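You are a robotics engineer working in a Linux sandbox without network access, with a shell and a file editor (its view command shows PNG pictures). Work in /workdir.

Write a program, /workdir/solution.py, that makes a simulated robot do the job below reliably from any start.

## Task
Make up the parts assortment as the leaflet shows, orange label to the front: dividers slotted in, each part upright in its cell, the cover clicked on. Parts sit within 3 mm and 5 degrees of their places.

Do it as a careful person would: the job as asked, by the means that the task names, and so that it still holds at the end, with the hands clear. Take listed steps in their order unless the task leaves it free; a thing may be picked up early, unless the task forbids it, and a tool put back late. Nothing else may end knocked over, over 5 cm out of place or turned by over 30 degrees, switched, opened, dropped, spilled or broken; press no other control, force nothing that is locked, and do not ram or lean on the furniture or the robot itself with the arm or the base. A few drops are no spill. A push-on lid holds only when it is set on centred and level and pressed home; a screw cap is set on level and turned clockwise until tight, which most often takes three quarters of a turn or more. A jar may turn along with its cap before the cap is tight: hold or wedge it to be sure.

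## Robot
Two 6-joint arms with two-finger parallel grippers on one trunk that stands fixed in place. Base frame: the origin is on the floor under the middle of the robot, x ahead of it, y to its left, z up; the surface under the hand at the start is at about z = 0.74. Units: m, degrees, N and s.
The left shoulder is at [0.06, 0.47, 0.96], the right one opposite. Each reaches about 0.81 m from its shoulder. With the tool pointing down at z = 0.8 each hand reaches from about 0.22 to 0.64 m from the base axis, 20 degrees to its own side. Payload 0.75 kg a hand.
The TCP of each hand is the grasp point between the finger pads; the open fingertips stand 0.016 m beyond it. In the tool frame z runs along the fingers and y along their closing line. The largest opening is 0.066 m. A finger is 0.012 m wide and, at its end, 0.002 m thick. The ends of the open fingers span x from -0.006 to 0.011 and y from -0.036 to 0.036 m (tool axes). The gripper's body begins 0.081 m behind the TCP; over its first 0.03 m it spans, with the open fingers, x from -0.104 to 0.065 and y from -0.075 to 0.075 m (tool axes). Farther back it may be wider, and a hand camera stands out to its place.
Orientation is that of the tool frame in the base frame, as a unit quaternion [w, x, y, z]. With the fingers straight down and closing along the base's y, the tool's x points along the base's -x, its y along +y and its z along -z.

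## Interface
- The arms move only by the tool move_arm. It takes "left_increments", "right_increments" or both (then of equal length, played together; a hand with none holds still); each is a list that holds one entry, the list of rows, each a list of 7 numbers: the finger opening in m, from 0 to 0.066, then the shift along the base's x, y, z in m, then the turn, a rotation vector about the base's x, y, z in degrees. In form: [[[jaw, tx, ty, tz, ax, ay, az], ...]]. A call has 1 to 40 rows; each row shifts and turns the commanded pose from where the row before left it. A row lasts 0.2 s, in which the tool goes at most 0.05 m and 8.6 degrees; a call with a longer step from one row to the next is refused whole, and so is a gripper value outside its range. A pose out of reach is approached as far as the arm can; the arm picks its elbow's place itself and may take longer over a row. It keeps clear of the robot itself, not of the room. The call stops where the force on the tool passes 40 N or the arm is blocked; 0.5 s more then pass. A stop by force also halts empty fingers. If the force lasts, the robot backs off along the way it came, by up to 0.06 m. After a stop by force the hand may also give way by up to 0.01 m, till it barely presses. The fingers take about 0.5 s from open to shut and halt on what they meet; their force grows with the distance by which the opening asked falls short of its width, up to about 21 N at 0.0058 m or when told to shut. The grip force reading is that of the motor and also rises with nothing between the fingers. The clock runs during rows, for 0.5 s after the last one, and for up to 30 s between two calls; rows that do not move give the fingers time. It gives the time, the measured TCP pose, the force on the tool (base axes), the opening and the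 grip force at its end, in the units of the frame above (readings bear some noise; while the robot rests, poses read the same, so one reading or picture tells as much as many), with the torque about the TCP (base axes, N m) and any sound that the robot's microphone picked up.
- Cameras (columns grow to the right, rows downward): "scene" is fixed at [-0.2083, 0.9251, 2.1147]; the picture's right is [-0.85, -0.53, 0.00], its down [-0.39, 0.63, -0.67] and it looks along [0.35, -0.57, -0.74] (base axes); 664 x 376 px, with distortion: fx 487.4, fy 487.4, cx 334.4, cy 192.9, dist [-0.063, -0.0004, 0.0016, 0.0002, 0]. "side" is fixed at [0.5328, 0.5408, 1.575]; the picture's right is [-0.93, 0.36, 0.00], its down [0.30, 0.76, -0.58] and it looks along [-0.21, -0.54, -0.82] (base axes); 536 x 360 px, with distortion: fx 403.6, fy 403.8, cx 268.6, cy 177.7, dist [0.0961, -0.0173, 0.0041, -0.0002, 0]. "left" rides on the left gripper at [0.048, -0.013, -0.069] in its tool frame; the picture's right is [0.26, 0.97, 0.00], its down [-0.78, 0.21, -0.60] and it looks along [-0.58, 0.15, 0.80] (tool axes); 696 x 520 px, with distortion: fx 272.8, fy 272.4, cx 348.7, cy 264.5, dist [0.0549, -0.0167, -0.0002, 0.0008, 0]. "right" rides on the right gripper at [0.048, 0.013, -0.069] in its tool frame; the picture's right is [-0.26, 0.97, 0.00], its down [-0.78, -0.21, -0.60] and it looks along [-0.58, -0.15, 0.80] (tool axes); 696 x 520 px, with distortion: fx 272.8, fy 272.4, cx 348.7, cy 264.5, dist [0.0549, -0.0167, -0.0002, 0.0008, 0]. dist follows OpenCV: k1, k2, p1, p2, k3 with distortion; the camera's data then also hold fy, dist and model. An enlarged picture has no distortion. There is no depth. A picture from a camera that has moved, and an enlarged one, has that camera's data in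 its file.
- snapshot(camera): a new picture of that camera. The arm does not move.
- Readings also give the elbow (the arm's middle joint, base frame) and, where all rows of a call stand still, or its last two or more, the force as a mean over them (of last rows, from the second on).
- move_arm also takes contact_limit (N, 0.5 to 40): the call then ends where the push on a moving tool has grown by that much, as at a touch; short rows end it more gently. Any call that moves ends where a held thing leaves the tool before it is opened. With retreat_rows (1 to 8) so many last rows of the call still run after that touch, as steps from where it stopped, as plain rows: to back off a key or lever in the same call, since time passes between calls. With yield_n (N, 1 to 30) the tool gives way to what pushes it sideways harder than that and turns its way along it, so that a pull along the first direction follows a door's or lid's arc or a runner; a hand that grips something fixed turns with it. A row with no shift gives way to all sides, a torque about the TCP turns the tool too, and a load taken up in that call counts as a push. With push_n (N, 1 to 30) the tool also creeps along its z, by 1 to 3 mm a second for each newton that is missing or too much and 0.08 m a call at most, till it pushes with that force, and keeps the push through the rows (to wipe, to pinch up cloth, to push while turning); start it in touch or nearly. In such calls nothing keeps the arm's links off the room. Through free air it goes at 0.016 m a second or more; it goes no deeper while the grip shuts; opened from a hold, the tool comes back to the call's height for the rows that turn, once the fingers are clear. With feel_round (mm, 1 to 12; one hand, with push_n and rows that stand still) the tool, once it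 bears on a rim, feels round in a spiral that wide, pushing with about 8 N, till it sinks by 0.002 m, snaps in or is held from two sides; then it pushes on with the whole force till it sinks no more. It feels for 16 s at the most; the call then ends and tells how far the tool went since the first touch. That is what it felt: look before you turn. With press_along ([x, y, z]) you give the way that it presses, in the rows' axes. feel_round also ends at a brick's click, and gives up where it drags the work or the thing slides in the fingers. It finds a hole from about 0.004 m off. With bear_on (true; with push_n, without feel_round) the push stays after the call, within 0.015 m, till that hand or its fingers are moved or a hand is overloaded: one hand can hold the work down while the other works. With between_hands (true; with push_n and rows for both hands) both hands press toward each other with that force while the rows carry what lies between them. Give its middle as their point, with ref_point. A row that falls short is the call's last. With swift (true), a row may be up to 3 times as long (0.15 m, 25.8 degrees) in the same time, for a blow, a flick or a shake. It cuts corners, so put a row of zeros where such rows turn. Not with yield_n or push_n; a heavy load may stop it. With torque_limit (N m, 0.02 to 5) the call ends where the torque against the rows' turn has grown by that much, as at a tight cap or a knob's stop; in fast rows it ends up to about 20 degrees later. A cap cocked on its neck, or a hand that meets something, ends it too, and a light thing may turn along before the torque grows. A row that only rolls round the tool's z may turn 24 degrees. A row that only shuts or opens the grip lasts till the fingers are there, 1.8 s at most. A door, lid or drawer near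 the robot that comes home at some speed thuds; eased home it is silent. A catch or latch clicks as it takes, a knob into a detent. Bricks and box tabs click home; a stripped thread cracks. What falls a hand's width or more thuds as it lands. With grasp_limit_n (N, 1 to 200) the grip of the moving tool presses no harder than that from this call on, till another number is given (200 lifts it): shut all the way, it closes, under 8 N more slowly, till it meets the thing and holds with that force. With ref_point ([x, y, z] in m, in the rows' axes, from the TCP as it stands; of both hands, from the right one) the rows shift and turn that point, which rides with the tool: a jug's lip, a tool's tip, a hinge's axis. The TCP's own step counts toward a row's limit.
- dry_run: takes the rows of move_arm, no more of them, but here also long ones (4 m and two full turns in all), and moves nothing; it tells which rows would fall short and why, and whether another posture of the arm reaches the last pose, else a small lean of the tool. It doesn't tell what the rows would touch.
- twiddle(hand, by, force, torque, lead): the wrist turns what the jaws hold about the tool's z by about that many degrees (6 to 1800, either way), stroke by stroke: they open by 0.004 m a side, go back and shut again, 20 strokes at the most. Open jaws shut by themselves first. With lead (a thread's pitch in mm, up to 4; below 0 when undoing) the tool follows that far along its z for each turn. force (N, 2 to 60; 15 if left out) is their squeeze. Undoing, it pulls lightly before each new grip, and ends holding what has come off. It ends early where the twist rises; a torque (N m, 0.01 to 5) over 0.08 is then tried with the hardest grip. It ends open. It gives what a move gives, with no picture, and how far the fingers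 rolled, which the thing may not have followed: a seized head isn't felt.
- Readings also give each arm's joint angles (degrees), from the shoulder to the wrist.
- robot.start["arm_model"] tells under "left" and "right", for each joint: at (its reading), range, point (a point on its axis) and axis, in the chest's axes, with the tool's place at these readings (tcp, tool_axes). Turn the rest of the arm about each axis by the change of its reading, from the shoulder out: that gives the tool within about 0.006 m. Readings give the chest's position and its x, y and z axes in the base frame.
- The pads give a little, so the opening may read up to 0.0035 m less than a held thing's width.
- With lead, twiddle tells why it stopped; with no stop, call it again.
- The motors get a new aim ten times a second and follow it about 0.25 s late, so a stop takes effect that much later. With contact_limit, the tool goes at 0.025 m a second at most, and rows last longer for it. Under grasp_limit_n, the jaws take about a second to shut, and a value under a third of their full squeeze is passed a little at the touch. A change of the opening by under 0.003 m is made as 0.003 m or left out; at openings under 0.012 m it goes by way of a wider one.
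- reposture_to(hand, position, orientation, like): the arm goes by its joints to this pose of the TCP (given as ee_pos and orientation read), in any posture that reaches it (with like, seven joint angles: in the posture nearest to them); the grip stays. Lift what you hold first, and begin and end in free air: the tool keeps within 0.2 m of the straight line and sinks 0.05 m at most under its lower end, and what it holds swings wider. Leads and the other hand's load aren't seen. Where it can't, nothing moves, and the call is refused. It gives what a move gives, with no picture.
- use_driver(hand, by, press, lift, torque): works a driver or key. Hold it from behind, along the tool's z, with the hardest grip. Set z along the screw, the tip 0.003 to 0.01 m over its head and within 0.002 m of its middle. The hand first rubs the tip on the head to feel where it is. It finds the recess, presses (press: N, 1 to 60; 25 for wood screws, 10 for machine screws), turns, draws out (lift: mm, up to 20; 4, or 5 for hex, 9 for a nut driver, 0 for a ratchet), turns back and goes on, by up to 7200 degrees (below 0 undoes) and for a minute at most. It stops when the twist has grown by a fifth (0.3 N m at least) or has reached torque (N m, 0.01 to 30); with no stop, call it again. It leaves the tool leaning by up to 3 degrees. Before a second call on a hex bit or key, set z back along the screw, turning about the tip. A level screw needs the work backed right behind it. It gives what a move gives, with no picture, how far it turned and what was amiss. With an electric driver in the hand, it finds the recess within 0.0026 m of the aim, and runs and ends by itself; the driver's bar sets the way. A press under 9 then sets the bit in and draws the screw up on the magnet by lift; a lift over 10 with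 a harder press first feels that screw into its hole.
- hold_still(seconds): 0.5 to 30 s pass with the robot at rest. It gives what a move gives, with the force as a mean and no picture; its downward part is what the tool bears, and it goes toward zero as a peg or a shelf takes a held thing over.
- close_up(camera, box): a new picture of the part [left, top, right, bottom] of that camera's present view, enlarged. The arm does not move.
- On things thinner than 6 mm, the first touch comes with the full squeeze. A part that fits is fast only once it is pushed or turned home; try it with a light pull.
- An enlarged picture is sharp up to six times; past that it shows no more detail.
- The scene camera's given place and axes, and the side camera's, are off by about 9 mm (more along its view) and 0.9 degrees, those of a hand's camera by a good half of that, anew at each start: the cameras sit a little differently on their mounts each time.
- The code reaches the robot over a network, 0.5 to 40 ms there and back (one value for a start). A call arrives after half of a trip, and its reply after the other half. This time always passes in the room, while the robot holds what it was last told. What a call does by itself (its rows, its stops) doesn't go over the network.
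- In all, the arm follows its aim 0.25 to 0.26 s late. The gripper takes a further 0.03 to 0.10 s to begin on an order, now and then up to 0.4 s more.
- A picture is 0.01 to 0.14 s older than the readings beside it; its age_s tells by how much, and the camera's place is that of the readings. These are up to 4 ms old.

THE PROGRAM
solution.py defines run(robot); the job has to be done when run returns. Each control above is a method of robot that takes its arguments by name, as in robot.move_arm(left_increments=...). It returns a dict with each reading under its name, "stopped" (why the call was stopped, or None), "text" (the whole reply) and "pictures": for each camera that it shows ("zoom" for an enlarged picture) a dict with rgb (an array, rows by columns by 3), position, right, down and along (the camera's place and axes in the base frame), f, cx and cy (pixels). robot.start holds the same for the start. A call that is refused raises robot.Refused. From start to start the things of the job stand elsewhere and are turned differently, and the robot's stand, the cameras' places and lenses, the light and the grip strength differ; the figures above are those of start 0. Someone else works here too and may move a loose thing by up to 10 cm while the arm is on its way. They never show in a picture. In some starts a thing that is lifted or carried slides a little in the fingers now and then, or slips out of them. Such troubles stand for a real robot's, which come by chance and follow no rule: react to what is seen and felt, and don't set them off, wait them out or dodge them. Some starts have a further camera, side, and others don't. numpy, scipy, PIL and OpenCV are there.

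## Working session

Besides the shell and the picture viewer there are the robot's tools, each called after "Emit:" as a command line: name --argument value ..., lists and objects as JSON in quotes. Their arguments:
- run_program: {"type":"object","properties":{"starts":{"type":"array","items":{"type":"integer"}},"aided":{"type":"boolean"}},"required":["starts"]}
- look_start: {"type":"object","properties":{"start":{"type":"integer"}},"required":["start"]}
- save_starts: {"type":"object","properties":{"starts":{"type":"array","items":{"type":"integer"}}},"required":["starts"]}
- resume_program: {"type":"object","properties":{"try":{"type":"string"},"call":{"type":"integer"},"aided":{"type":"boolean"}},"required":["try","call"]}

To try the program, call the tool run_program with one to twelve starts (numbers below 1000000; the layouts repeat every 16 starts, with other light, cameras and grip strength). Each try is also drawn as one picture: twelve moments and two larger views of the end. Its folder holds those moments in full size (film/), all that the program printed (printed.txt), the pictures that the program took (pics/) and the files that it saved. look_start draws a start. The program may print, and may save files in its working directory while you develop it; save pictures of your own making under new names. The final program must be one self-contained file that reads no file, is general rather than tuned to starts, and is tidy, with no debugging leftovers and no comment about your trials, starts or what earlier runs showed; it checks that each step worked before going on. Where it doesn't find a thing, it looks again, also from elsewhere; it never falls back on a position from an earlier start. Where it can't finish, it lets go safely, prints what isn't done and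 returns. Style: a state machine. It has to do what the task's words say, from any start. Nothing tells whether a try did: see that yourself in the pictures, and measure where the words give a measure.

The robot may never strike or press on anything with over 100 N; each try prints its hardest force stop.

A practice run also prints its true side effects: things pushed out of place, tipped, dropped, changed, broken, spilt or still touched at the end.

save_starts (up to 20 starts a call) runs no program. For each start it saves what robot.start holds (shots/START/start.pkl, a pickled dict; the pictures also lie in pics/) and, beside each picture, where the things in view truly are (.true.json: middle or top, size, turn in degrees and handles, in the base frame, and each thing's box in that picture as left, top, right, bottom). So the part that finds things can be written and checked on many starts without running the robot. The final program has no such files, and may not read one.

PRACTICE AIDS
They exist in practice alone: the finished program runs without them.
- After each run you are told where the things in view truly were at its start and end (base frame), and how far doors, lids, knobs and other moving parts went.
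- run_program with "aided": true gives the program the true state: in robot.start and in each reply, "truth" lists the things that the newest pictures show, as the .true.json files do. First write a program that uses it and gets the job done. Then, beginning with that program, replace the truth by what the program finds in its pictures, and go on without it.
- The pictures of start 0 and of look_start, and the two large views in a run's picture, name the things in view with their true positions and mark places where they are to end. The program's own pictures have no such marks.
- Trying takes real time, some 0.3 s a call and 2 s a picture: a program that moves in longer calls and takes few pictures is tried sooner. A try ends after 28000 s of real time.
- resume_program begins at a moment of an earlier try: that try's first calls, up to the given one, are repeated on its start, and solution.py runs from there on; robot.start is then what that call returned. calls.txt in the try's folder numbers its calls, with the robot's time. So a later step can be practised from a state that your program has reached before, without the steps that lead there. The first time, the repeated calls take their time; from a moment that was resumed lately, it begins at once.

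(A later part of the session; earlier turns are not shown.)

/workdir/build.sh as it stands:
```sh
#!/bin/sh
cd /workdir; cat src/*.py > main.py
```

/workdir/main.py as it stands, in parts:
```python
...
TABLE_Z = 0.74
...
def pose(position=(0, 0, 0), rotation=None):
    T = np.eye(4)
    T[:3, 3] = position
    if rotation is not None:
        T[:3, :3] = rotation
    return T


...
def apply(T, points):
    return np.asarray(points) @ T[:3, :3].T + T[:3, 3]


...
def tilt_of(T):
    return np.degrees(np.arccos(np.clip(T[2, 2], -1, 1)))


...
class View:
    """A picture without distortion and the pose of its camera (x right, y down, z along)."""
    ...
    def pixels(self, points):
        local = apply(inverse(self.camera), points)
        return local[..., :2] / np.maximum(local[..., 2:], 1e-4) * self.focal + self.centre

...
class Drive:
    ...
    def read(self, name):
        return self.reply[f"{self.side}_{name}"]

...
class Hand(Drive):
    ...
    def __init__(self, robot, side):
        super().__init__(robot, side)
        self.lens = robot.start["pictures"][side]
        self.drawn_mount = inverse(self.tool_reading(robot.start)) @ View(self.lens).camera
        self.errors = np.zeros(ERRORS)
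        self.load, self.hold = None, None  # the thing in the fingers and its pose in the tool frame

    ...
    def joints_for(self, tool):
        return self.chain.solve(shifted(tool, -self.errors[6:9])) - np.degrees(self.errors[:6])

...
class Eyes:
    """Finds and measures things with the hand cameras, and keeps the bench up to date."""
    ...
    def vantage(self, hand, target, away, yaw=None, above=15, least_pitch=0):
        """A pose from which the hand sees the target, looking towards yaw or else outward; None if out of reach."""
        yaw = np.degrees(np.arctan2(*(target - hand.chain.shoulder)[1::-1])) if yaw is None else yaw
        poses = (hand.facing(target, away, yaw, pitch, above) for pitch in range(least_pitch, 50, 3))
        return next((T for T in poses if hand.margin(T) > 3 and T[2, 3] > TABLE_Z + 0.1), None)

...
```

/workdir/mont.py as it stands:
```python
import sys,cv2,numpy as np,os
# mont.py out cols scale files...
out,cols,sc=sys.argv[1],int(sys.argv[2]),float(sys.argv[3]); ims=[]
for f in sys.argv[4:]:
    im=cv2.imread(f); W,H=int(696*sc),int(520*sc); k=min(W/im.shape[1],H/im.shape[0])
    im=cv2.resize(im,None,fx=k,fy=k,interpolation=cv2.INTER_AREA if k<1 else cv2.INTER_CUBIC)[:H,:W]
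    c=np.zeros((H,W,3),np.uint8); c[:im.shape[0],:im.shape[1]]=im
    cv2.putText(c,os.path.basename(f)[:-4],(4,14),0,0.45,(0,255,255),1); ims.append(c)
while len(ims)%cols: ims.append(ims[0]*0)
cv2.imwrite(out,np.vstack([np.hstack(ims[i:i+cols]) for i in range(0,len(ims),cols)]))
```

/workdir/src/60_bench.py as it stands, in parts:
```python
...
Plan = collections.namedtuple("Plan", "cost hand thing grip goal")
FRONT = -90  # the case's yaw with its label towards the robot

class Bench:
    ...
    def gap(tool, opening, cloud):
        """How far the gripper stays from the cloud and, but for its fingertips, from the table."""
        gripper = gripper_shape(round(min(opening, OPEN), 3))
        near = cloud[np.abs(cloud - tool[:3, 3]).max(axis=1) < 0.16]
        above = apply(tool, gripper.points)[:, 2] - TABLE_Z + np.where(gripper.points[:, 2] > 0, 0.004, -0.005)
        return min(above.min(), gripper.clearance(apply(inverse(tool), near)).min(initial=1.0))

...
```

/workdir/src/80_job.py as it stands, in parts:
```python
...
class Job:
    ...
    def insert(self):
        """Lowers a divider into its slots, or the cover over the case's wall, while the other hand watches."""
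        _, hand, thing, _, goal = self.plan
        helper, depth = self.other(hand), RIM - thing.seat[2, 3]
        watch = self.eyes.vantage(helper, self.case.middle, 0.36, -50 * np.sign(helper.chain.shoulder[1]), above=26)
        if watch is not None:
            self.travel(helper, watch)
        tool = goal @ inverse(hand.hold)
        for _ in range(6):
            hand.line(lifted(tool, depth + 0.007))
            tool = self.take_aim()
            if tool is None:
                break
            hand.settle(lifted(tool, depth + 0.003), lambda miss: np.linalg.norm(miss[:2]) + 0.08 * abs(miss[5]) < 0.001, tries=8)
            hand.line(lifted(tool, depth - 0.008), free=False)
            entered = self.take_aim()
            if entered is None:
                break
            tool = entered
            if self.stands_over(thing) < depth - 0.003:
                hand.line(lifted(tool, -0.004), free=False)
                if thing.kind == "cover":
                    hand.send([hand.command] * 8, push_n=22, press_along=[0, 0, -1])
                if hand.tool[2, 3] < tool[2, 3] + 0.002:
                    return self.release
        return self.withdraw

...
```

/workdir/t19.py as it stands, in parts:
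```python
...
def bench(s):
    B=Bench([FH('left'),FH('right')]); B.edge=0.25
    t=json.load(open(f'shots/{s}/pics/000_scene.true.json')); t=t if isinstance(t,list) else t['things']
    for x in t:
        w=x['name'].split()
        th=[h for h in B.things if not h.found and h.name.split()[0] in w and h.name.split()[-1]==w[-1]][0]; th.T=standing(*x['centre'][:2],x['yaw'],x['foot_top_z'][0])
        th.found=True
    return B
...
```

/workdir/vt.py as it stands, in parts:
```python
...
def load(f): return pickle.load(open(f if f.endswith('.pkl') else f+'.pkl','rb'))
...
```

Emit:
run_program --starts '[2,9]' --aided true

```text
start 2: the program ran to its end; ended at 335 s after 304 calls; force stops 0; side effects: none; picture: runs/019_start2/film.png
truly, at the start (base frame, m): grey assortment case middle [0.361, -0.029, 0.752], turned 115.0 degrees; long white divider middle [0.269, -0.294, 0.754], turned -95.0 degrees; long white divider middle [0.302, -0.297, 0.754], turned -95.0 degrees; short orange divider middle [0.335, -0.299, 0.754], turned -95.0 degrees; short orange divider middle [0.367, -0.302, 0.754], turned -95.0 degrees; silver capacitor middle [0.48, 0.301, 0.763], turned 156.0 degrees; red wire spool middle [0.572, -0.032, 0.758], turned 74.0 degrees; yellow transformer middle [0.267, 0.154, 0.759], turned -143.0 degrees; green pilot lamp middle [0.625, 0.244, 0.761], turned -10.0 degrees; copper choke middle [0.457, 0.147, 0.758], turned -130.0 degrees; pink capacitor middle [0.503, 0.229, 0.761], turned 27.0 degrees; gold heat sink middle [0.359, 0.156, 0.757], turned -141.0 degrees; cream rheostat middle [0.256, 0.297, 0.763], turned -168.0 degrees; fluted black knob middle [0.642, 0.346, 0.757], turned 173.0 degrees; clear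 cover middle [0.489, -0.305, 0.775], turned -85.0 degrees; divider stand middle [0.318, -0.298, 0.745], turned -95.0 degrees
truly, at the end (base frame, m): grey assortment case middle [0.351, 0.025, 0.752], turned -89.0 degrees; long white divider middle [0.378, 0.025, 0.745], turned -105.0 degrees; long white divider middle [0.301, -0.296, 0.754], turned -95.0 degrees; short orange divider middle [0.334, -0.299, 0.754], turned -95.0 degrees; short orange divider middle [0.367, -0.302, 0.754], turned -95.0 degrees; silver capacitor middle [0.48, 0.301, 0.763], turned 156.0 degrees; red wire spool middle [0.572, -0.032, 0.758], turned 74.0 degrees; yellow transformer middle [0.267, 0.154, 0.759], turned -143.0 degrees; green pilot lamp middle [0.625, 0.244, 0.761], turned -10.0 degrees; copper choke middle [0.457, 0.147, 0.758], turned -130.0 degrees; pink capacitor middle [0.503, 0.229, 0.761], turned 27.0 degrees; gold heat sink middle [0.359, 0.156, 0.757], turned -141.0 degrees; cream rheostat middle [0.256, 0.297, 0.763], turned -168.0 degrees; fluted black knob middle [0.642, 0.346, 0.757], turned 173.0 degrees; clear cover middle [0.489, -0.305, 0.775], turned -85.0 degrees; leaflet middle [0.723, -0.054, 0.873], turned -91.0 degrees
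Stopped because the white divider would not go into its place.
Not done: white divider, white divider, orange divider, orange divider, yellow transformer, red spool, silver capacitor, pink capacitor, copper choke, green lamp, gold heat sink, cream rheostat, black knob, cover

start 9: the program ran to its end; ended at 292 s after 188 calls; force stops 0; side effects: none; picture: runs/019_start9/film.png
truly, at the start (base frame, m): grey assortment case middle [0.536, -0.085, 0.752], turned 104.0 degrees; long white divider middle [0.323, -0.349, 0.754], turned -63.0 degrees; long white divider middle [0.353, -0.334, 0.754], turned -63.0 degrees; short orange divider middle [0.382, -0.319, 0.754], turned -63.0 degrees; short orange divider middle [0.412, -0.304, 0.754], turned -63.0 degrees; silver capacitor middle [0.398, 0.136, 0.763], turned -128.0 degrees; red wire spool middle [0.331, 0.163, 0.758], turned -117.0 degrees; yellow transformer middle [0.541, 0.393, 0.759], turned 138.0 degrees; green pilot lamp middle [0.59, 0.236, 0.761], turned -65.0 degrees; copper choke middle [0.594, 0.168, 0.758], turned 55.0 degrees; pink capacitor middle [0.54, 0.07, 0.761], turned 9.0 degrees; gold heat sink middle [0.305, 0.093, 0.757], turned 100.0 degrees; cream rheostat middle [0.468, 0.347, 0.763], turned -23.0 degrees; fluted black knob middle [0.423, 0.226, 0.757], turned 36.0 degrees; clear cover middle [0.562, -0.33, 0.775], turned -89.0 degrees; divider stand middle [0.368, -0.326, 0.745], turned -63.0 degrees
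truly, at the end (base frame, m): grey assortment case middle [0.345, 0.006, 0.752], turned -90.0 degrees; long white divider middle [0.367, 0.004, 0.764], turned -92.0 degrees; long white divider middle [0.353, -0.334, 0.754], turned -63.0 degrees; short orange divider middle [0.382, -0.319, 0.754], turned -63.0 degrees; short orange divider middle [0.411, -0.304, 0.754], turned -63.0 degrees; silver capacitor middle [0.398, 0.136, 0.763], turned -128.0 degrees; red wire spool middle [0.331, 0.163, 0.758], turned -117.0 degrees; yellow transformer middle [0.541, 0.393, 0.759], turned 138.0 degrees; green pilot lamp middle [0.59, 0.236, 0.761], turned -65.0 degrees; copper choke middle [0.594, 0.168, 0.758], turned 55.0 degrees; pink capacitor middle [0.54, 0.07, 0.761], turned 9.0 degrees; gold heat sink middle [0.324, 0.262, 0.757], turned 135.0 degrees; cream rheostat middle [0.468, 0.347, 0.763], turned -23.0 degrees; fluted black knob middle [0.423, 0.226, 0.757], turned 36.0 degrees; clear cover middle [0.562, -0.33, 0.775], turned -89.0 degrees; divider stand middle [0.367, -0.327, 0.745], turned -63.0 degrees
Stopped because the white divider would not go into its place.
Not done: white divider, white divider, orange divider, orange divider, yellow transformer, red spool, silver capacitor, pink capacitor, copper choke, green lamp, gold heat sink, cream rheostat, black knob, cover
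```

```bash
cd /workdir && sed -n '/PICK.*white/,$p' runs/019_start2/log.txt | cut -c1-170 | head -48; echo; sed -n '/PICK.*white/,$p' runs/019_start9/log.txt | cut -c1-170 | head -30
```

```text
PICK 99 t114 white divider right pitch 0 cost 2.6 (261.5 -296.1 4.4 y-95.1 t0.1) -> (359.2 -0.2 3.7 y-90.2 t0.2)
   fit 101 measure stand e0.92 c0.58 v0.71 n346 OK (312.5 -301.4 1.8 y-95.2 t0.3) d [ 1.69 -0.96  1.76 -0.06  0.29 -0.16]
   fit 102 measure white divider e0.91 c0.66 v0.43 n197 OK (263.1 -297.1 6.0 y-95.2 t0.6) d [-0.1  -0.21 -0.05 -0.5  -0.06 -0.01]
   fit 104 measure white divider e0.91 c0.55 v0.42 n222 OK (263.5 -297.4 6.1 y-95.3 t0.7) d [ 0.38 -0.24  0.13 -0.11  0.03 -0.03]
   settle 105 True [-1.7 -0.7 -2.0|-0.3] [0.3 1.0 -0.2|-0.4]
   jaw 106 0.0 -> 1.9 moved [0.   0.25 0.08]
   settle 107 True [0.0 0.0 35.0|0.0] [-0.6 -0.2 -2.4|-0.4]
 carry 107 t121
   fit 109 measure case e0.83 c0.76 v0.34 n206 OK (333.5 0.3 0.1 y-90.2 t0.2) d [-0.23  0.48  0.13 -0.24  0.04 -0.03]
 insert 109 t125
   fit 112 measure case e0.82 c0.77 v0.33 n197 OK (333.3 0.4 0.4 y-90.2 t0.3) d [-0.15  0.01  0.37 -0.34 -0.03 -0.02]
   fit 113 side_view case e0.70 c0.64 v0.84 n454 OK (333.9 -0.1 0.1 y-90.2 t0.2) d [ 0.61 -0.44 -0.25  0.26  0.24  0.01]
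   fit 114 measure_load white divider e0.58 c0.79 v0.58 n194 OK (358.5 -1.3 27.5 y-90.2 t0.4) d [-0.84 -0.18 -1.2  -0.08  0.2   0.14]
   fit 114 measure_load white divider e0.60 c0.79 v0.58 n183 OK (358.8 -1.5 26.1 y-90.5 t1.2) d [-0.55 -0.43 -2.61 -0.93  0.17 -0.08]
   settle 118 True [0.2 1.6 -0.1|0.0] [-0.4 2.2 3.5|-0.0] [0.9 2.3 3.8|0.0] [1.4 1.0 2.9|0.1] [-0.5 0.4 3.1|0.1]
   line 119 None miss [-0.05 -1.13 -4.05 -0.67  0.2   0.04] F [1.6, 1.6, 4.8] w 0.0019
   fit 120 measure case e0.82 c0.74 v0.29 n183 OK (333.8 0.5 0.3 y-90.2 t0.4) d [ 0.42  0.13  0.32 -0.37  0.08 -0.01]
   fit 121 side_view case e0.69 c0.63 v0.84 n478 OK (333.9 0.0 -0.1 y-90.2 t0.4) d [ 0.18 -0.43 -0.4   0.14  0.28  0.05]
   fit 122 measure_load white divider e0.56 c0.78 v0.57 n191 OK (359.2 2.3 20.4 y-90.5 t1.2) d [ 0.26  0.56  0.01  0.88  0.06 -0.27]
   fit 122 measure_load white divider e0.58 c0.78 v0.58 n192 OK (359.1 6.4 20.9 y-89.9 t4.2) d [0.17 4.7  0.45 3.87 0.04 0.36]
   over 18.4 miss [-0.02  1.89 16.15  1.57 -0.26 -0.3 ]
   fit 124 measure case e0.83 c0.75 v0.34 n205 OK (332.9 -0.6 0.3 y-90.4 t0.3) d [-0.81 -1.06  0.28 -0.32  0.   -0.16]
   fit 125 side_view case e0.71 c0.64 v0.85 n444 OK (333.8 -1.2 0.1 y-90.4 t0.2) d [ 0.81 -0.57 -0.21  0.28  0.15 -0.02]
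   fit 126 measure_load white divider e0.58 c0.78 v0.57 n195 OK (358.7 -4.5 27.6 y-90.0 t0.6) d [ 0.24 -0.71 -0.66  0.73  0.17  0.17]
   fit 126 measure_load white divider e0.57 c0.78 v0.58 n198 OK (358.7 -4.4 27.2 y-90.0 t0.5) d [ 0.31 -0.61 -1.09  1.04  0.2   0.2 ]
   !! 127 None [] OOR [ -7.  -11.7  -1.1]
   line 127 out of reach miss [-1.31  3.02 -1.33 -0.04 -0.33 -0.34] F [-7.0, -11.7, -1.1] w 0.0019
   settle 127 False [-0.4 3.7 -0.3|-0.4]
   !! 128 None [] OOR [ -7.  -11.   -0.7]
   line 128 out of reach miss [ -1.41   2.92 -12.53  -0.04  -0.33  -0.34] F [-7.0, -11.0, -0.7] w 0.0019
   fit 129 measure case e0.83 c0.76 v0.34 n208 OK (333.0 -0.6 0.3 y-90.4 t0.3) d [ 0.08 -0.02  0.29 -0.27 -0.04  0.01]
   fit 130 side_view case e0.69 c0.64 v0.85 n451 OK (333.7 -1.1 -0.0 y-90.4 t0.3) d [ 0.66 -0.44 -0.33  0.14  0.28 -0.  ]
   fit 131 measure_load white divider e0.56 c0.77 v0.58 n192 OK (359.7 -3.8 27.5 y-90.1 t0.7) d [-0.02 -0.2  -1.27 -0.12  0.28 -0.03]
   fit 131 measure_load white divider e0.55 c0.77 v0.56 n174 OK (360.1 -5.2 25.4 y-89.8 t1.1) d [ 0.41 -1.53 -3.44  1.29  0.08  0.2 ]
   over 23.4 miss [ 1.17 -3.08 23.23 -0.13  0.66  0.29]
   !! 132 None [] OOR [-6.  -9.3  0.4]
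   line 132 out of reach miss [-1.78  2.8   3.67  0.05 -0.58 -0.3 ] F [-6.0, -9.3, 0.4] w 0.0019
   fit 133 measure case e0.82 c0.76 v0.33 n201 OK (333.5 -0.6 0.3 y-90.4 t0.3) d [ 0.47 -0.02  0.26 -0.33 -0.03 -0.03]
   fit 134 side_view case e0.69 c0.64 v0.85 n460 OK (333.7 -1.1 -0.2 y-90.4 t0.4) d [ 0.22 -0.46 -0.51  0.06  0.3   0.04]
   fit 135 measure_load white divider e0.58 c0.80 v0.59 n200 OK (359.9 -2.5 28.5 y-90.3 t0.9) d [-0.16  1.12  0.85 -0.32  0.09 -0.28]
   fit 135 measure_load white divider e0.59 c0.79 v0.59 n198 OK (359.8 -2.4 29.0 y-90.4 t0.9) d [-0.24  1.15  1.33 -0.4   0.08 -0.28]
   !! 136 None [] OOR [ -5.3 -10.2  -0.5]
   line 136 out of reach miss [-1.3   1.32 -1.31  0.3  -0.65  0.11] F [-5.3, -10.2, -0.5] w 0.0019
   settle 136 False [-1.2 1.5 -1.2|-0.1]
   !! 137 None [] OOR [-6.8 -8.8  0.1]
   line 137 out of reach miss [ -1.6    1.22 -12.51   0.31  -0.65   0.12] F [-6.8, -8.8, 0.1] w 0.0019
   fit 138 measure case e0.83 c0.77 v0.33 n201 OK (333.5 -0.6 0.3 y-90.4 t0.3) d [-0.02  0.04  0.32 -0.31 -0.06 -0.01]
   fit 139 side_view case e0.70 c0.64 v0.85 n454 OK (333.7 -1.0 -0.2 y-90.3 t0.4) d [ 0.23 -0.47 -0.51  0.05  0.34  0.06]

PICK 111 t137 white divider right pitch 14 cost 2.9 (323.2 -354.7 5.1 y-63.4 t0.1) -> (372.3 -0.2 3.7 y-90.4 t0.2)
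   fit 113 measure stand e0.93 c0.55 v0.70 n357 OK (366.8 -332.5 1.7 y-63.3 t0.4) d [-0.69  0.04  1.67 -0.31  0.24  0.14]
   fit 114 measure white divider e0.92 c0.48 v0.36 n123 OK (322.5 -354.8 6.3 y-63.3 t0.4) d [-0.07 -0.07  0.28 -0.02 -0.01  0.03]
   fit 116 measure white divider e0.93 c0.41 v0.40 n221 OK (322.7 -355.0 5.7 y-63.3 t0.7) d [ 0.22 -0.17 -0.51 -0.35 -0.05 -0.07]
   settle 117 True [-0.6 0.0 -2.5|0.1] [-0.7 0.4 -0.4|-0.2]
   jaw 118 0.0 -> 1.8 moved [ 0.1 -0.   0. ]
   settle 119 True [0.0 0.0 35.0|0.0] [-0.4 -0.2 -1.2|-0.0]
 carry 119 t145
   fit 121 measure case e0.85 c0.64 v0.27 n242 OK (346.6 -0.0 -0.7 y-90.3 t0.3) d [-0.2   0.04 -0.7  -0.34 -0.02  0.11]
 insert 121 t149
   fit 124 measure case e0.77 c0.60 v0.28 n219 OK (346.7 0.1 -0.4 y-90.3 t0.4) d [ 0.04  0.09 -0.4  -0.35  0.08 -0.03]
   fit 125 side_view case e0.56 c0.73 v0.86 n408 BAD (347.9 2.1 -0.8 y-90.3 t0.2) d [ 1.26  2.03 -0.44  0.39  0.15  0.03]
   fit 126 measure_load white divider e0.45 c0.48 v0.34 n122 BAD (371.3 -1.3 24.9 y-89.9 t0.6) d [-0.17  0.17 -1.96  0.5   0.26  0.32]
   fit 126 measure_load white divider e0.44 c0.46 v0.33 n115 BAD (371.7 -0.7 23.3 y-89.9 t0.4) d [ 0.24  0.81 -3.55  0.61  0.14  0.3 ]
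 withdraw 126 t157
 carry 127 t158
   fit 130 measure case e0.85 c0.68 v0.28 n248 OK (346.5 -0.1 -0.5 y-90.3 t0.3) d [-0.13 -0.18 -0.55 -0.33  0.   -0.01]
 insert 130 t163
   fit 133 measure case e0.77 c0.62 v0.29 n228 OK (346.7 -0.1 -0.1 y-90.3 t0.3) d [ 0.13  0.05 -0.13 -0.3   0.03  0.01]
   fit 134 side_view case e0.58 c0.74 v0.85 n402 BAD (348.0 2.2 -0.3 y-90.3 t0.1) d [ 1.29  2.27 -0.2   0.34  0.03  0.03]
   fit 135 measure_load white divider e0.46 c0.45 v0.32 n121 BAD (371.8 0.4 29.3 y-89.8 t0.4) d [ 0.03  0.21 -2.09  0.46  0.04  0.46]
   fit 135 measure_load white divider e0.44 c0.47 v0.32 n118 BAD (372.3 0.9 27.6 y-89.9 t0.0) d [ 0.46  0.71 -3.84  0.02 -0.03  0.32]
 withdraw 135 t170
 carry 136 t172
   fit 139 measure case e0.86 c0.69 v0.28 n257 OK (346.6 -0.1 -0.6 y-90.3 t0.3) d [-0.05 -0.08 -0.55 -0.34  0.03 -0.03]
 insert 139 t177
   fit 142 measure case e0.78 c0.63 v0.29 n238 OK (346.3 -0.3 -0.1 y-90.3 t0.4) d [-0.32 -0.18 -0.13 -0.35  0.06  0.05]
   fit 143 side_view case e0.59 c0.74 v0.85 n412 BAD (348.0 2.2 -0.8 y-90.2 t0.2) d [ 1.66  2.49 -0.65  0.4   0.16  0.04]
   fit 144 measure_load white divider e0.44 c0.46 v0.33 n123 BAD (371.4 -0.9 29.6 y-90.2 t0.8) d [-0.59 -0.8  -2.67 -0.5   0.18  0.16]
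   fit 144 measure_load white divider e0.46 c0.49 v0.33 n123 BAD (372.0 -0.3 27.3 y-90.3 t1.4) d [-0.09 -0.17 -4.95 -1.2   0.09  0.02]
```

```bash
cd /workdir && python3 mont.py my/a.png 2 1.0 runs/019_start2/dbg/113_case.jpg runs/019_start9/dbg/125_case.jpg && python3 -c "
import cv2,numpy as np
a=cv2.imread('my/a.png'); b=[cv2.imread('runs/019_start2/dbg/%s_white.jpg'%k) for k in ('114','122')]
w=min(a.shape[1],b[0].shape[1]); cv2.imwrite('my/a.png',np.vstack([x[:,:w] for x in [a]+b]))"; sed -n '125,130p' runs/019_start2/calls.txt | cut -c1-300
```

```text
125 170.8 s close_up
126 171.2 s close_up
127 172.3 s move_arm
128 173.1 s move_arm
129 173.1 s snapshot
130 173.3 s close_up
```

View /workdir/my/a.png

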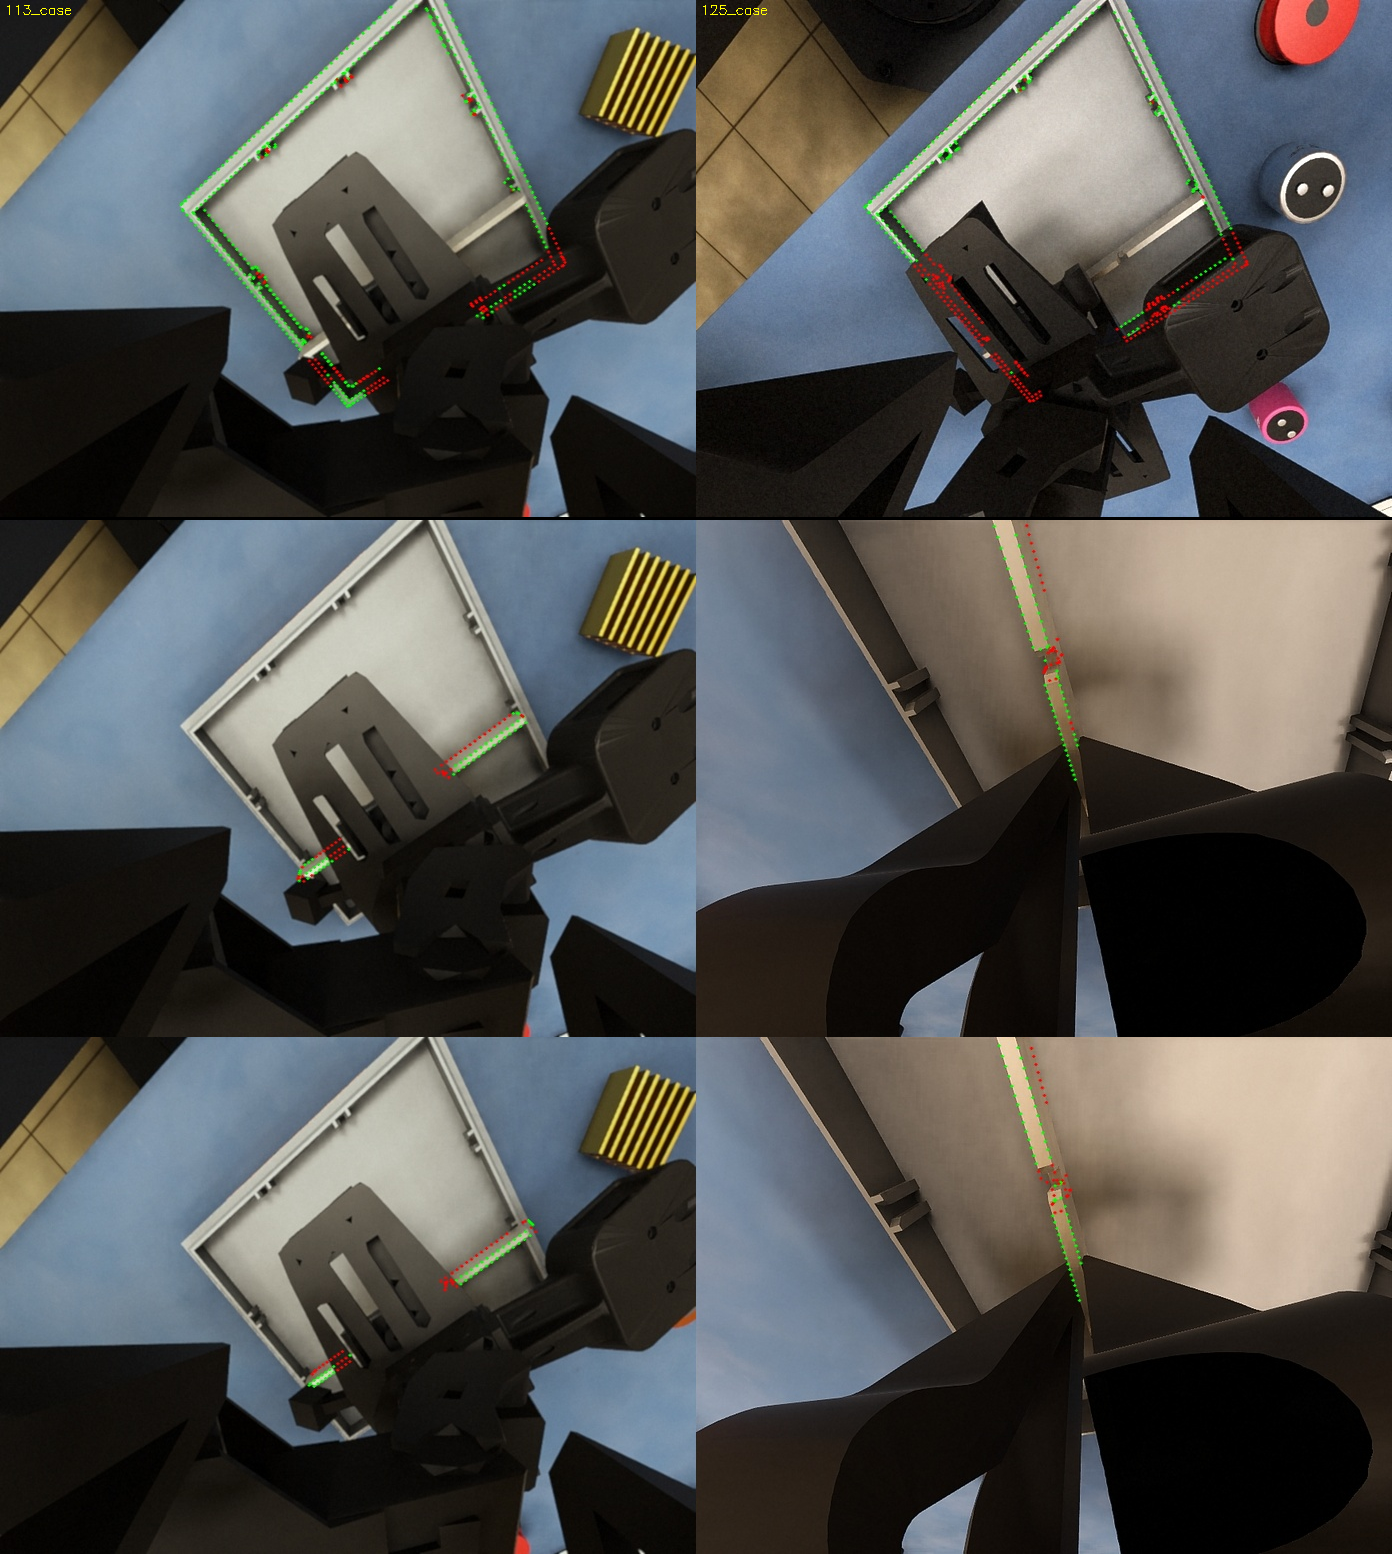

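```bash
cd /workdir && sed -i 's/above=26)/above=-25)/' src/80_job.py && sh build.sh && python3 - <<'E'
from t19 import *
B=bench(0); h=B.hands[0]; h.drawn_mount=pose((0.048,-0.013,-0.069),Rotation.from_matrix(np.array([[0.26,0.97,0],[-0.78,0.21,-0.6],[-0.58,0.15,0.8]]).T).as_matrix())
E=Eyes(B)
for yaw in (-40,-50,-60,-70):
  T=E.vantage(h,np.array([0.335,0.01,0.753]),0.36,yaw,above=-25); print(yaw,T[:3,3],180-tilt_of(T),h.joints_for(T),(T@h.mount)[:3,3])
E
```

```text
-40 [0.093 0.124 0.855] 0.0 [-84.533  10.733 118.315   0.     50.952 -44.533] [0.048 0.145 0.924]
-50 [0.117 0.164 0.855] 0.0 [-79.525   5.118 126.402   0.     48.48  -29.525] [0.076 0.192 0.924]
-60 [0.147 0.2   0.855] 0.0 [-72.233   0.843 132.131   0.     47.026 -12.233] [0.111 0.235 0.924]
-70 [0.182 0.229 0.855] 0.0 [-63.025  -1.416 134.994  -0.     46.422   6.975] [0.154 0.27  0.924]
```

```bash
cd /workdir && python3 mont.py my/a.png 2 1.0 start0/pics/000_scene.png start0/pics/000_side.png runs/019_start2/film/$(ls runs/019_start2/film | sed -n 7p)
```

```text
(no output)
```

View /workdir/my/a.png

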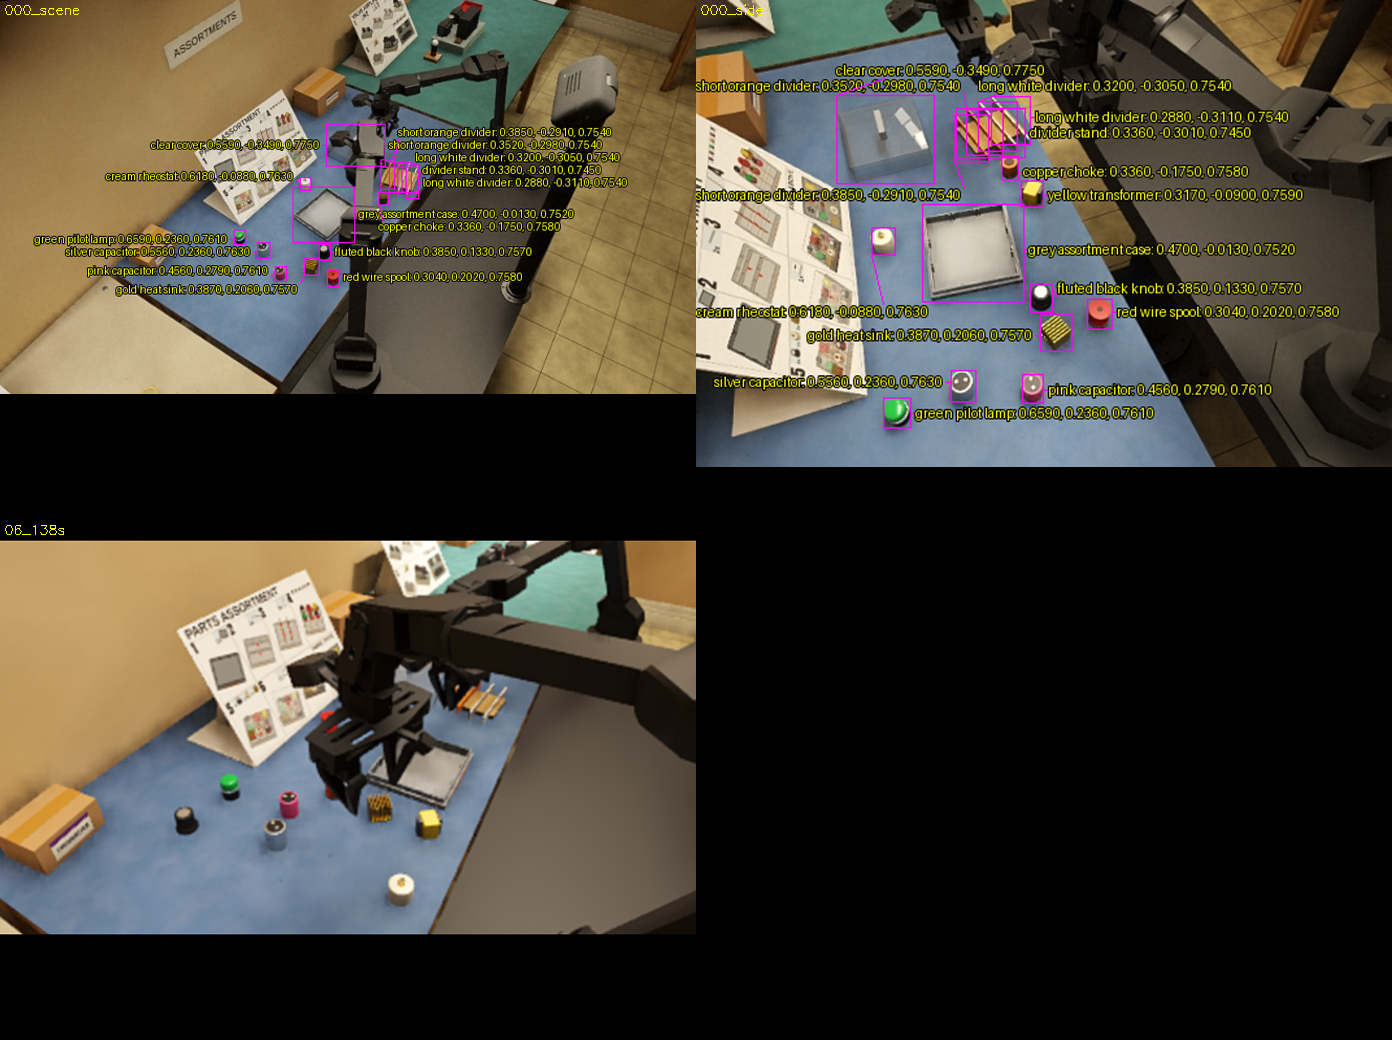

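```bash
cd /workdir && python3 - <<'E'
from vt import *
d=load('shots/0/start.pkl'); v=View(d['pictures']['side'])
im=np.clip(255*(v.rgb[:,:,::-1]/255.)**0.6,0,255).astype(np.uint8).copy(); im=cv2.resize(im,None,fx=2,fy=2)
for z,c in ((0.833,(0,255,0)),):
  for x in (0.1,0.15,0.2):
    p=v.pixels(np.array([(x,y,z) for y in np.arange(-0.5,0.5,0.02)]))*2
    for q in p: cv2.circle(im,tuple(q.astype(int).tolist()),1,c,-1)
    cv2.putText(im,str(x),tuple(p[35].astype(int).tolist()),0,0.5,c)
cv2.imwrite('my/a.png',im)
E
```

```text
(no output)
```

View /workdir/my/a.png

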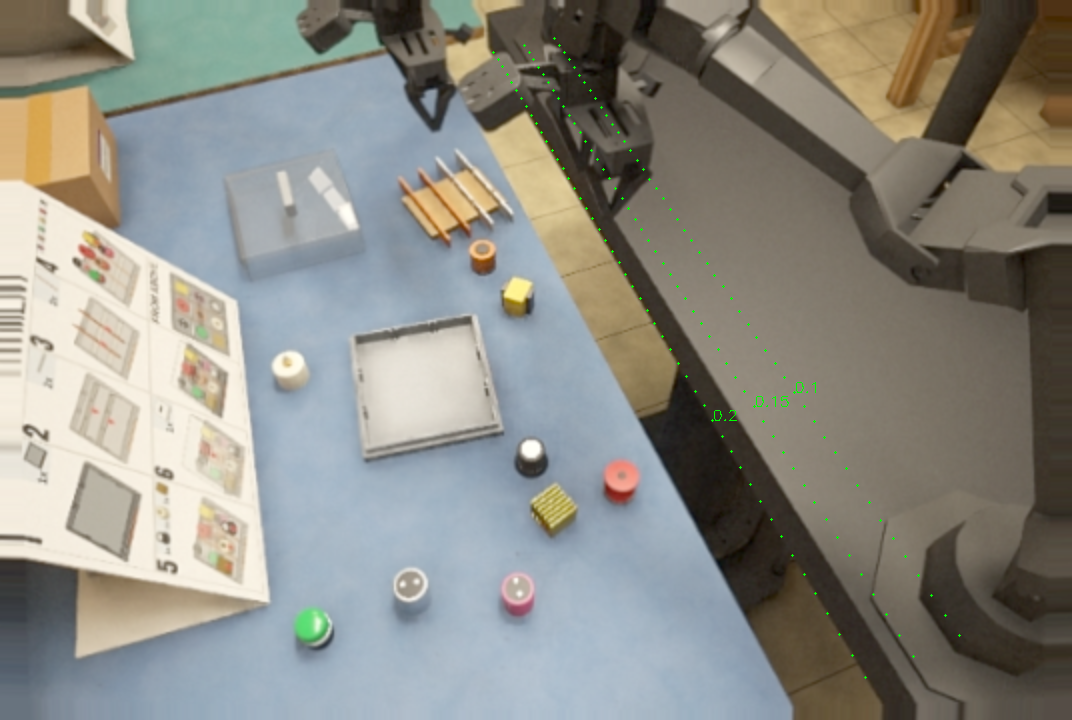

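```bash
cd /workdir && python3 - <<'E'
def sub(f,a,b,n=1):
    s=open(f).read(); assert a in s,(f,a); open(f,'w').write(s.replace(a,b) if n==0 else s.replace(a,b,n))
sub('src/80_job.py','0.36, -50 * np.sign(helper.chain.shoulder[1]), above=-25)','0.41, -55 * np.sign(helper.chain.shoulder[1]), above=-22)')
sub('src/60_bench.py','''        """How far the gripper stays from the cloud and, but for its fingertips, from the table."""''','''        """How far the gripper stays from the cloud, the robot's own deck and, but for its fingertips, the table."""''')
sub('src/60_bench.py','''        above = apply(tool, gripper.points)[:, 2] - TABLE_Z + np.where(gripper.points[:, 2] > 0, 0.004, -0.005)
        return min(above.min(), gripper''','''        x, _, z = apply(tool, gripper.points).T
        above = z - TABLE_Z + np.where(gripper.points[:, 2] > 0, 0.004, -0.005)
        return min(above.min(), np.maximum(x - DECK[0], z - DECK[1]).min(), gripper''')
sub('src/60_bench.py','''FRONT = -90''','''DECK = 0.175, 0.85  # how far ahead and how high the plate under the arms reaches
FRONT = -90''')
E
sh build.sh
cat > sub.py <<'E'
def sub(f,a,b,n=1):
    f='/workdir/src/'+f if not f.startswith('hook') else '/workdir/'+f
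    import glob; f=glob.glob(f+'*')[0]
    s=open(f).read(); assert a in s,(f,a); open(f,'w').write(s.replace(a,b) if n==0 else s.replace(a,b,n))
def between(f,a,b,new):
    import glob; f=glob.glob('/workdir/src/'+f+'*')[0]
    s=open(f).read(); i=s.index(a); j=s.index(b,i) if b else len(s); open(f,'w').write(s[:i]+new+s[j:])
E
```

```text
(no output)
```

Emit:
run_program --starts '[2,9]' --aided true

```text
start 2: the program ran to its end; ended at 516 s after 363 calls; force stops 0; side effects: none; picture: runs/020_start2/film.png
truly, at the start (base frame, m): grey assortment case middle [0.361, -0.029, 0.752], turned 115.0 degrees; long white divider middle [0.269, -0.294, 0.754], turned -95.0 degrees; long white divider middle [0.302, -0.297, 0.754], turned -95.0 degrees; short orange divider middle [0.335, -0.299, 0.754], turned -95.0 degrees; short orange divider middle [0.367, -0.302, 0.754], turned -95.0 degrees; silver capacitor middle [0.48, 0.301, 0.763], turned 156.0 degrees; red wire spool middle [0.572, -0.032, 0.758], turned 74.0 degrees; yellow transformer middle [0.267, 0.154, 0.759], turned -143.0 degrees; green pilot lamp middle [0.625, 0.244, 0.761], turned -10.0 degrees; copper choke middle [0.457, 0.147, 0.758], turned -130.0 degrees; pink capacitor middle [0.503, 0.229, 0.761], turned 27.0 degrees; gold heat sink middle [0.359, 0.156, 0.757], turned -141.0 degrees; cream rheostat middle [0.256, 0.297, 0.763], turned -168.0 degrees; fluted black knob middle [0.642, 0.346, 0.757], turned 173.0 degrees; clear cover middle [0.489, -0.305, 0.775], turned -85.0 degrees; divider stand middle [0.318, -0.298, 0.745], turned -95.0 degrees
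truly, at the end (base frame, m): grey assortment case middle [0.343, 0.003, 0.752], turned -91.0 degrees; long white divider middle [0.368, 0.003, 0.754], turned -91.0 degrees; long white divider middle [0.317, 0.003, 0.754], turned -91.0 degrees; short orange divider middle [0.342, -0.024, 0.754], turned 179.0 degrees; short orange divider middle [0.343, 0.03, 0.754], turned 179.0 degrees; silver capacitor middle [0.394, 0.058, 0.767], turned 89.0 degrees; red wire spool middle [0.395, 0.003, 0.762], turned 147.0 degrees; yellow transformer middle [0.392, -0.051, 0.763], turned -90.0 degrees; green pilot lamp middle [0.625, 0.244, 0.761], turned -10.0 degrees; copper choke middle [0.457, 0.147, 0.758], turned -130.0 degrees; pink capacitor middle [0.339, -0.044, 0.76], turned 90.0 degrees; gold heat sink middle [0.359, 0.156, 0.757], turned -141.0 degrees; cream rheostat middle [0.256, 0.297, 0.763], turned -168.0 degrees; fluted black knob middle [0.642, 0.346, 0.757], turned 173.0 degrees; clear cover middle [0.489, -0.305, 0.775], turned -85.0 degrees; divider stand middle [0.314, -0.297, 0.745], turned -95.0 degrees
Stopped because not found: pink capacitor.
Not done: pink capacitor, copper choke, green lamp, gold heat sink, cream rheostat, black knob, cover

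start 9: the program ran to its end; ended at 351 s after 230 calls; force stops 0; side effects: none; picture: runs/020_start9/film.png
truly, at the start (base frame, m): grey assortment case middle [0.536, -0.085, 0.752], turned 104.0 degrees; long white divider middle [0.323, -0.349, 0.754], turned -63.0 degrees; long white divider middle [0.353, -0.334, 0.754], turned -63.0 degrees; short orange divider middle [0.382, -0.319, 0.754], turned -63.0 degrees; short orange divider middle [0.412, -0.304, 0.754], turned -63.0 degrees; silver capacitor middle [0.398, 0.136, 0.763], turned -128.0 degrees; red wire spool middle [0.331, 0.163, 0.758], turned -117.0 degrees; yellow transformer middle [0.541, 0.393, 0.759], turned 138.0 degrees; green pilot lamp middle [0.59, 0.236, 0.761], turned -65.0 degrees; copper choke middle [0.594, 0.168, 0.758], turned 55.0 degrees; pink capacitor middle [0.54, 0.07, 0.761], turned 9.0 degrees; gold heat sink middle [0.305, 0.093, 0.757], turned 100.0 degrees; cream rheostat middle [0.468, 0.347, 0.763], turned -23.0 degrees; fluted black knob middle [0.423, 0.226, 0.757], turned 36.0 degrees; clear cover middle [0.562, -0.33, 0.775], turned -89.0 degrees; divider stand middle [0.368, -0.326, 0.745], turned -63.0 degrees
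truly, at the end (base frame, m): grey assortment case middle [0.339, -0.008, 0.752], turned -90.0 degrees; long white divider middle [0.365, -0.009, 0.754], turned -90.0 degrees; long white divider middle [0.352, -0.334, 0.754], turned -63.0 degrees; short orange divider middle [0.382, -0.319, 0.754], turned -63.0 degrees; short orange divider middle [0.411, -0.304, 0.754], turned -63.0 degrees; silver capacitor middle [0.398, 0.136, 0.763], turned -128.0 degrees; red wire spool middle [0.331, 0.163, 0.758], turned -117.0 degrees; yellow transformer middle [0.541, 0.393, 0.759], turned 138.0 degrees; green pilot lamp middle [0.59, 0.236, 0.761], turned -65.0 degrees; copper choke middle [0.594, 0.168, 0.758], turned 55.0 degrees; pink capacitor middle [0.54, 0.07, 0.761], turned 9.0 degrees; gold heat sink middle [0.323, 0.263, 0.757], turned 135.0 degrees; cream rheostat middle [0.468, 0.347, 0.763], turned -23.0 degrees; fluted black knob middle [0.423, 0.226, 0.757], turned 36.0 degrees; clear cover middle [0.562, -0.33, 0.775], turned -89.0 degrees; divider stand middle [0.367, -0.327, 0.745], turned -63.0 degrees
Stopped because the white divider would not go into its place.
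Not done: white divider, white divider, orange divider, orange divider, yellow transformer, red spool, silver capacitor, pink capacitor, copper choke, green lamp, gold heat sink, cream rheostat, black knob, cover
```

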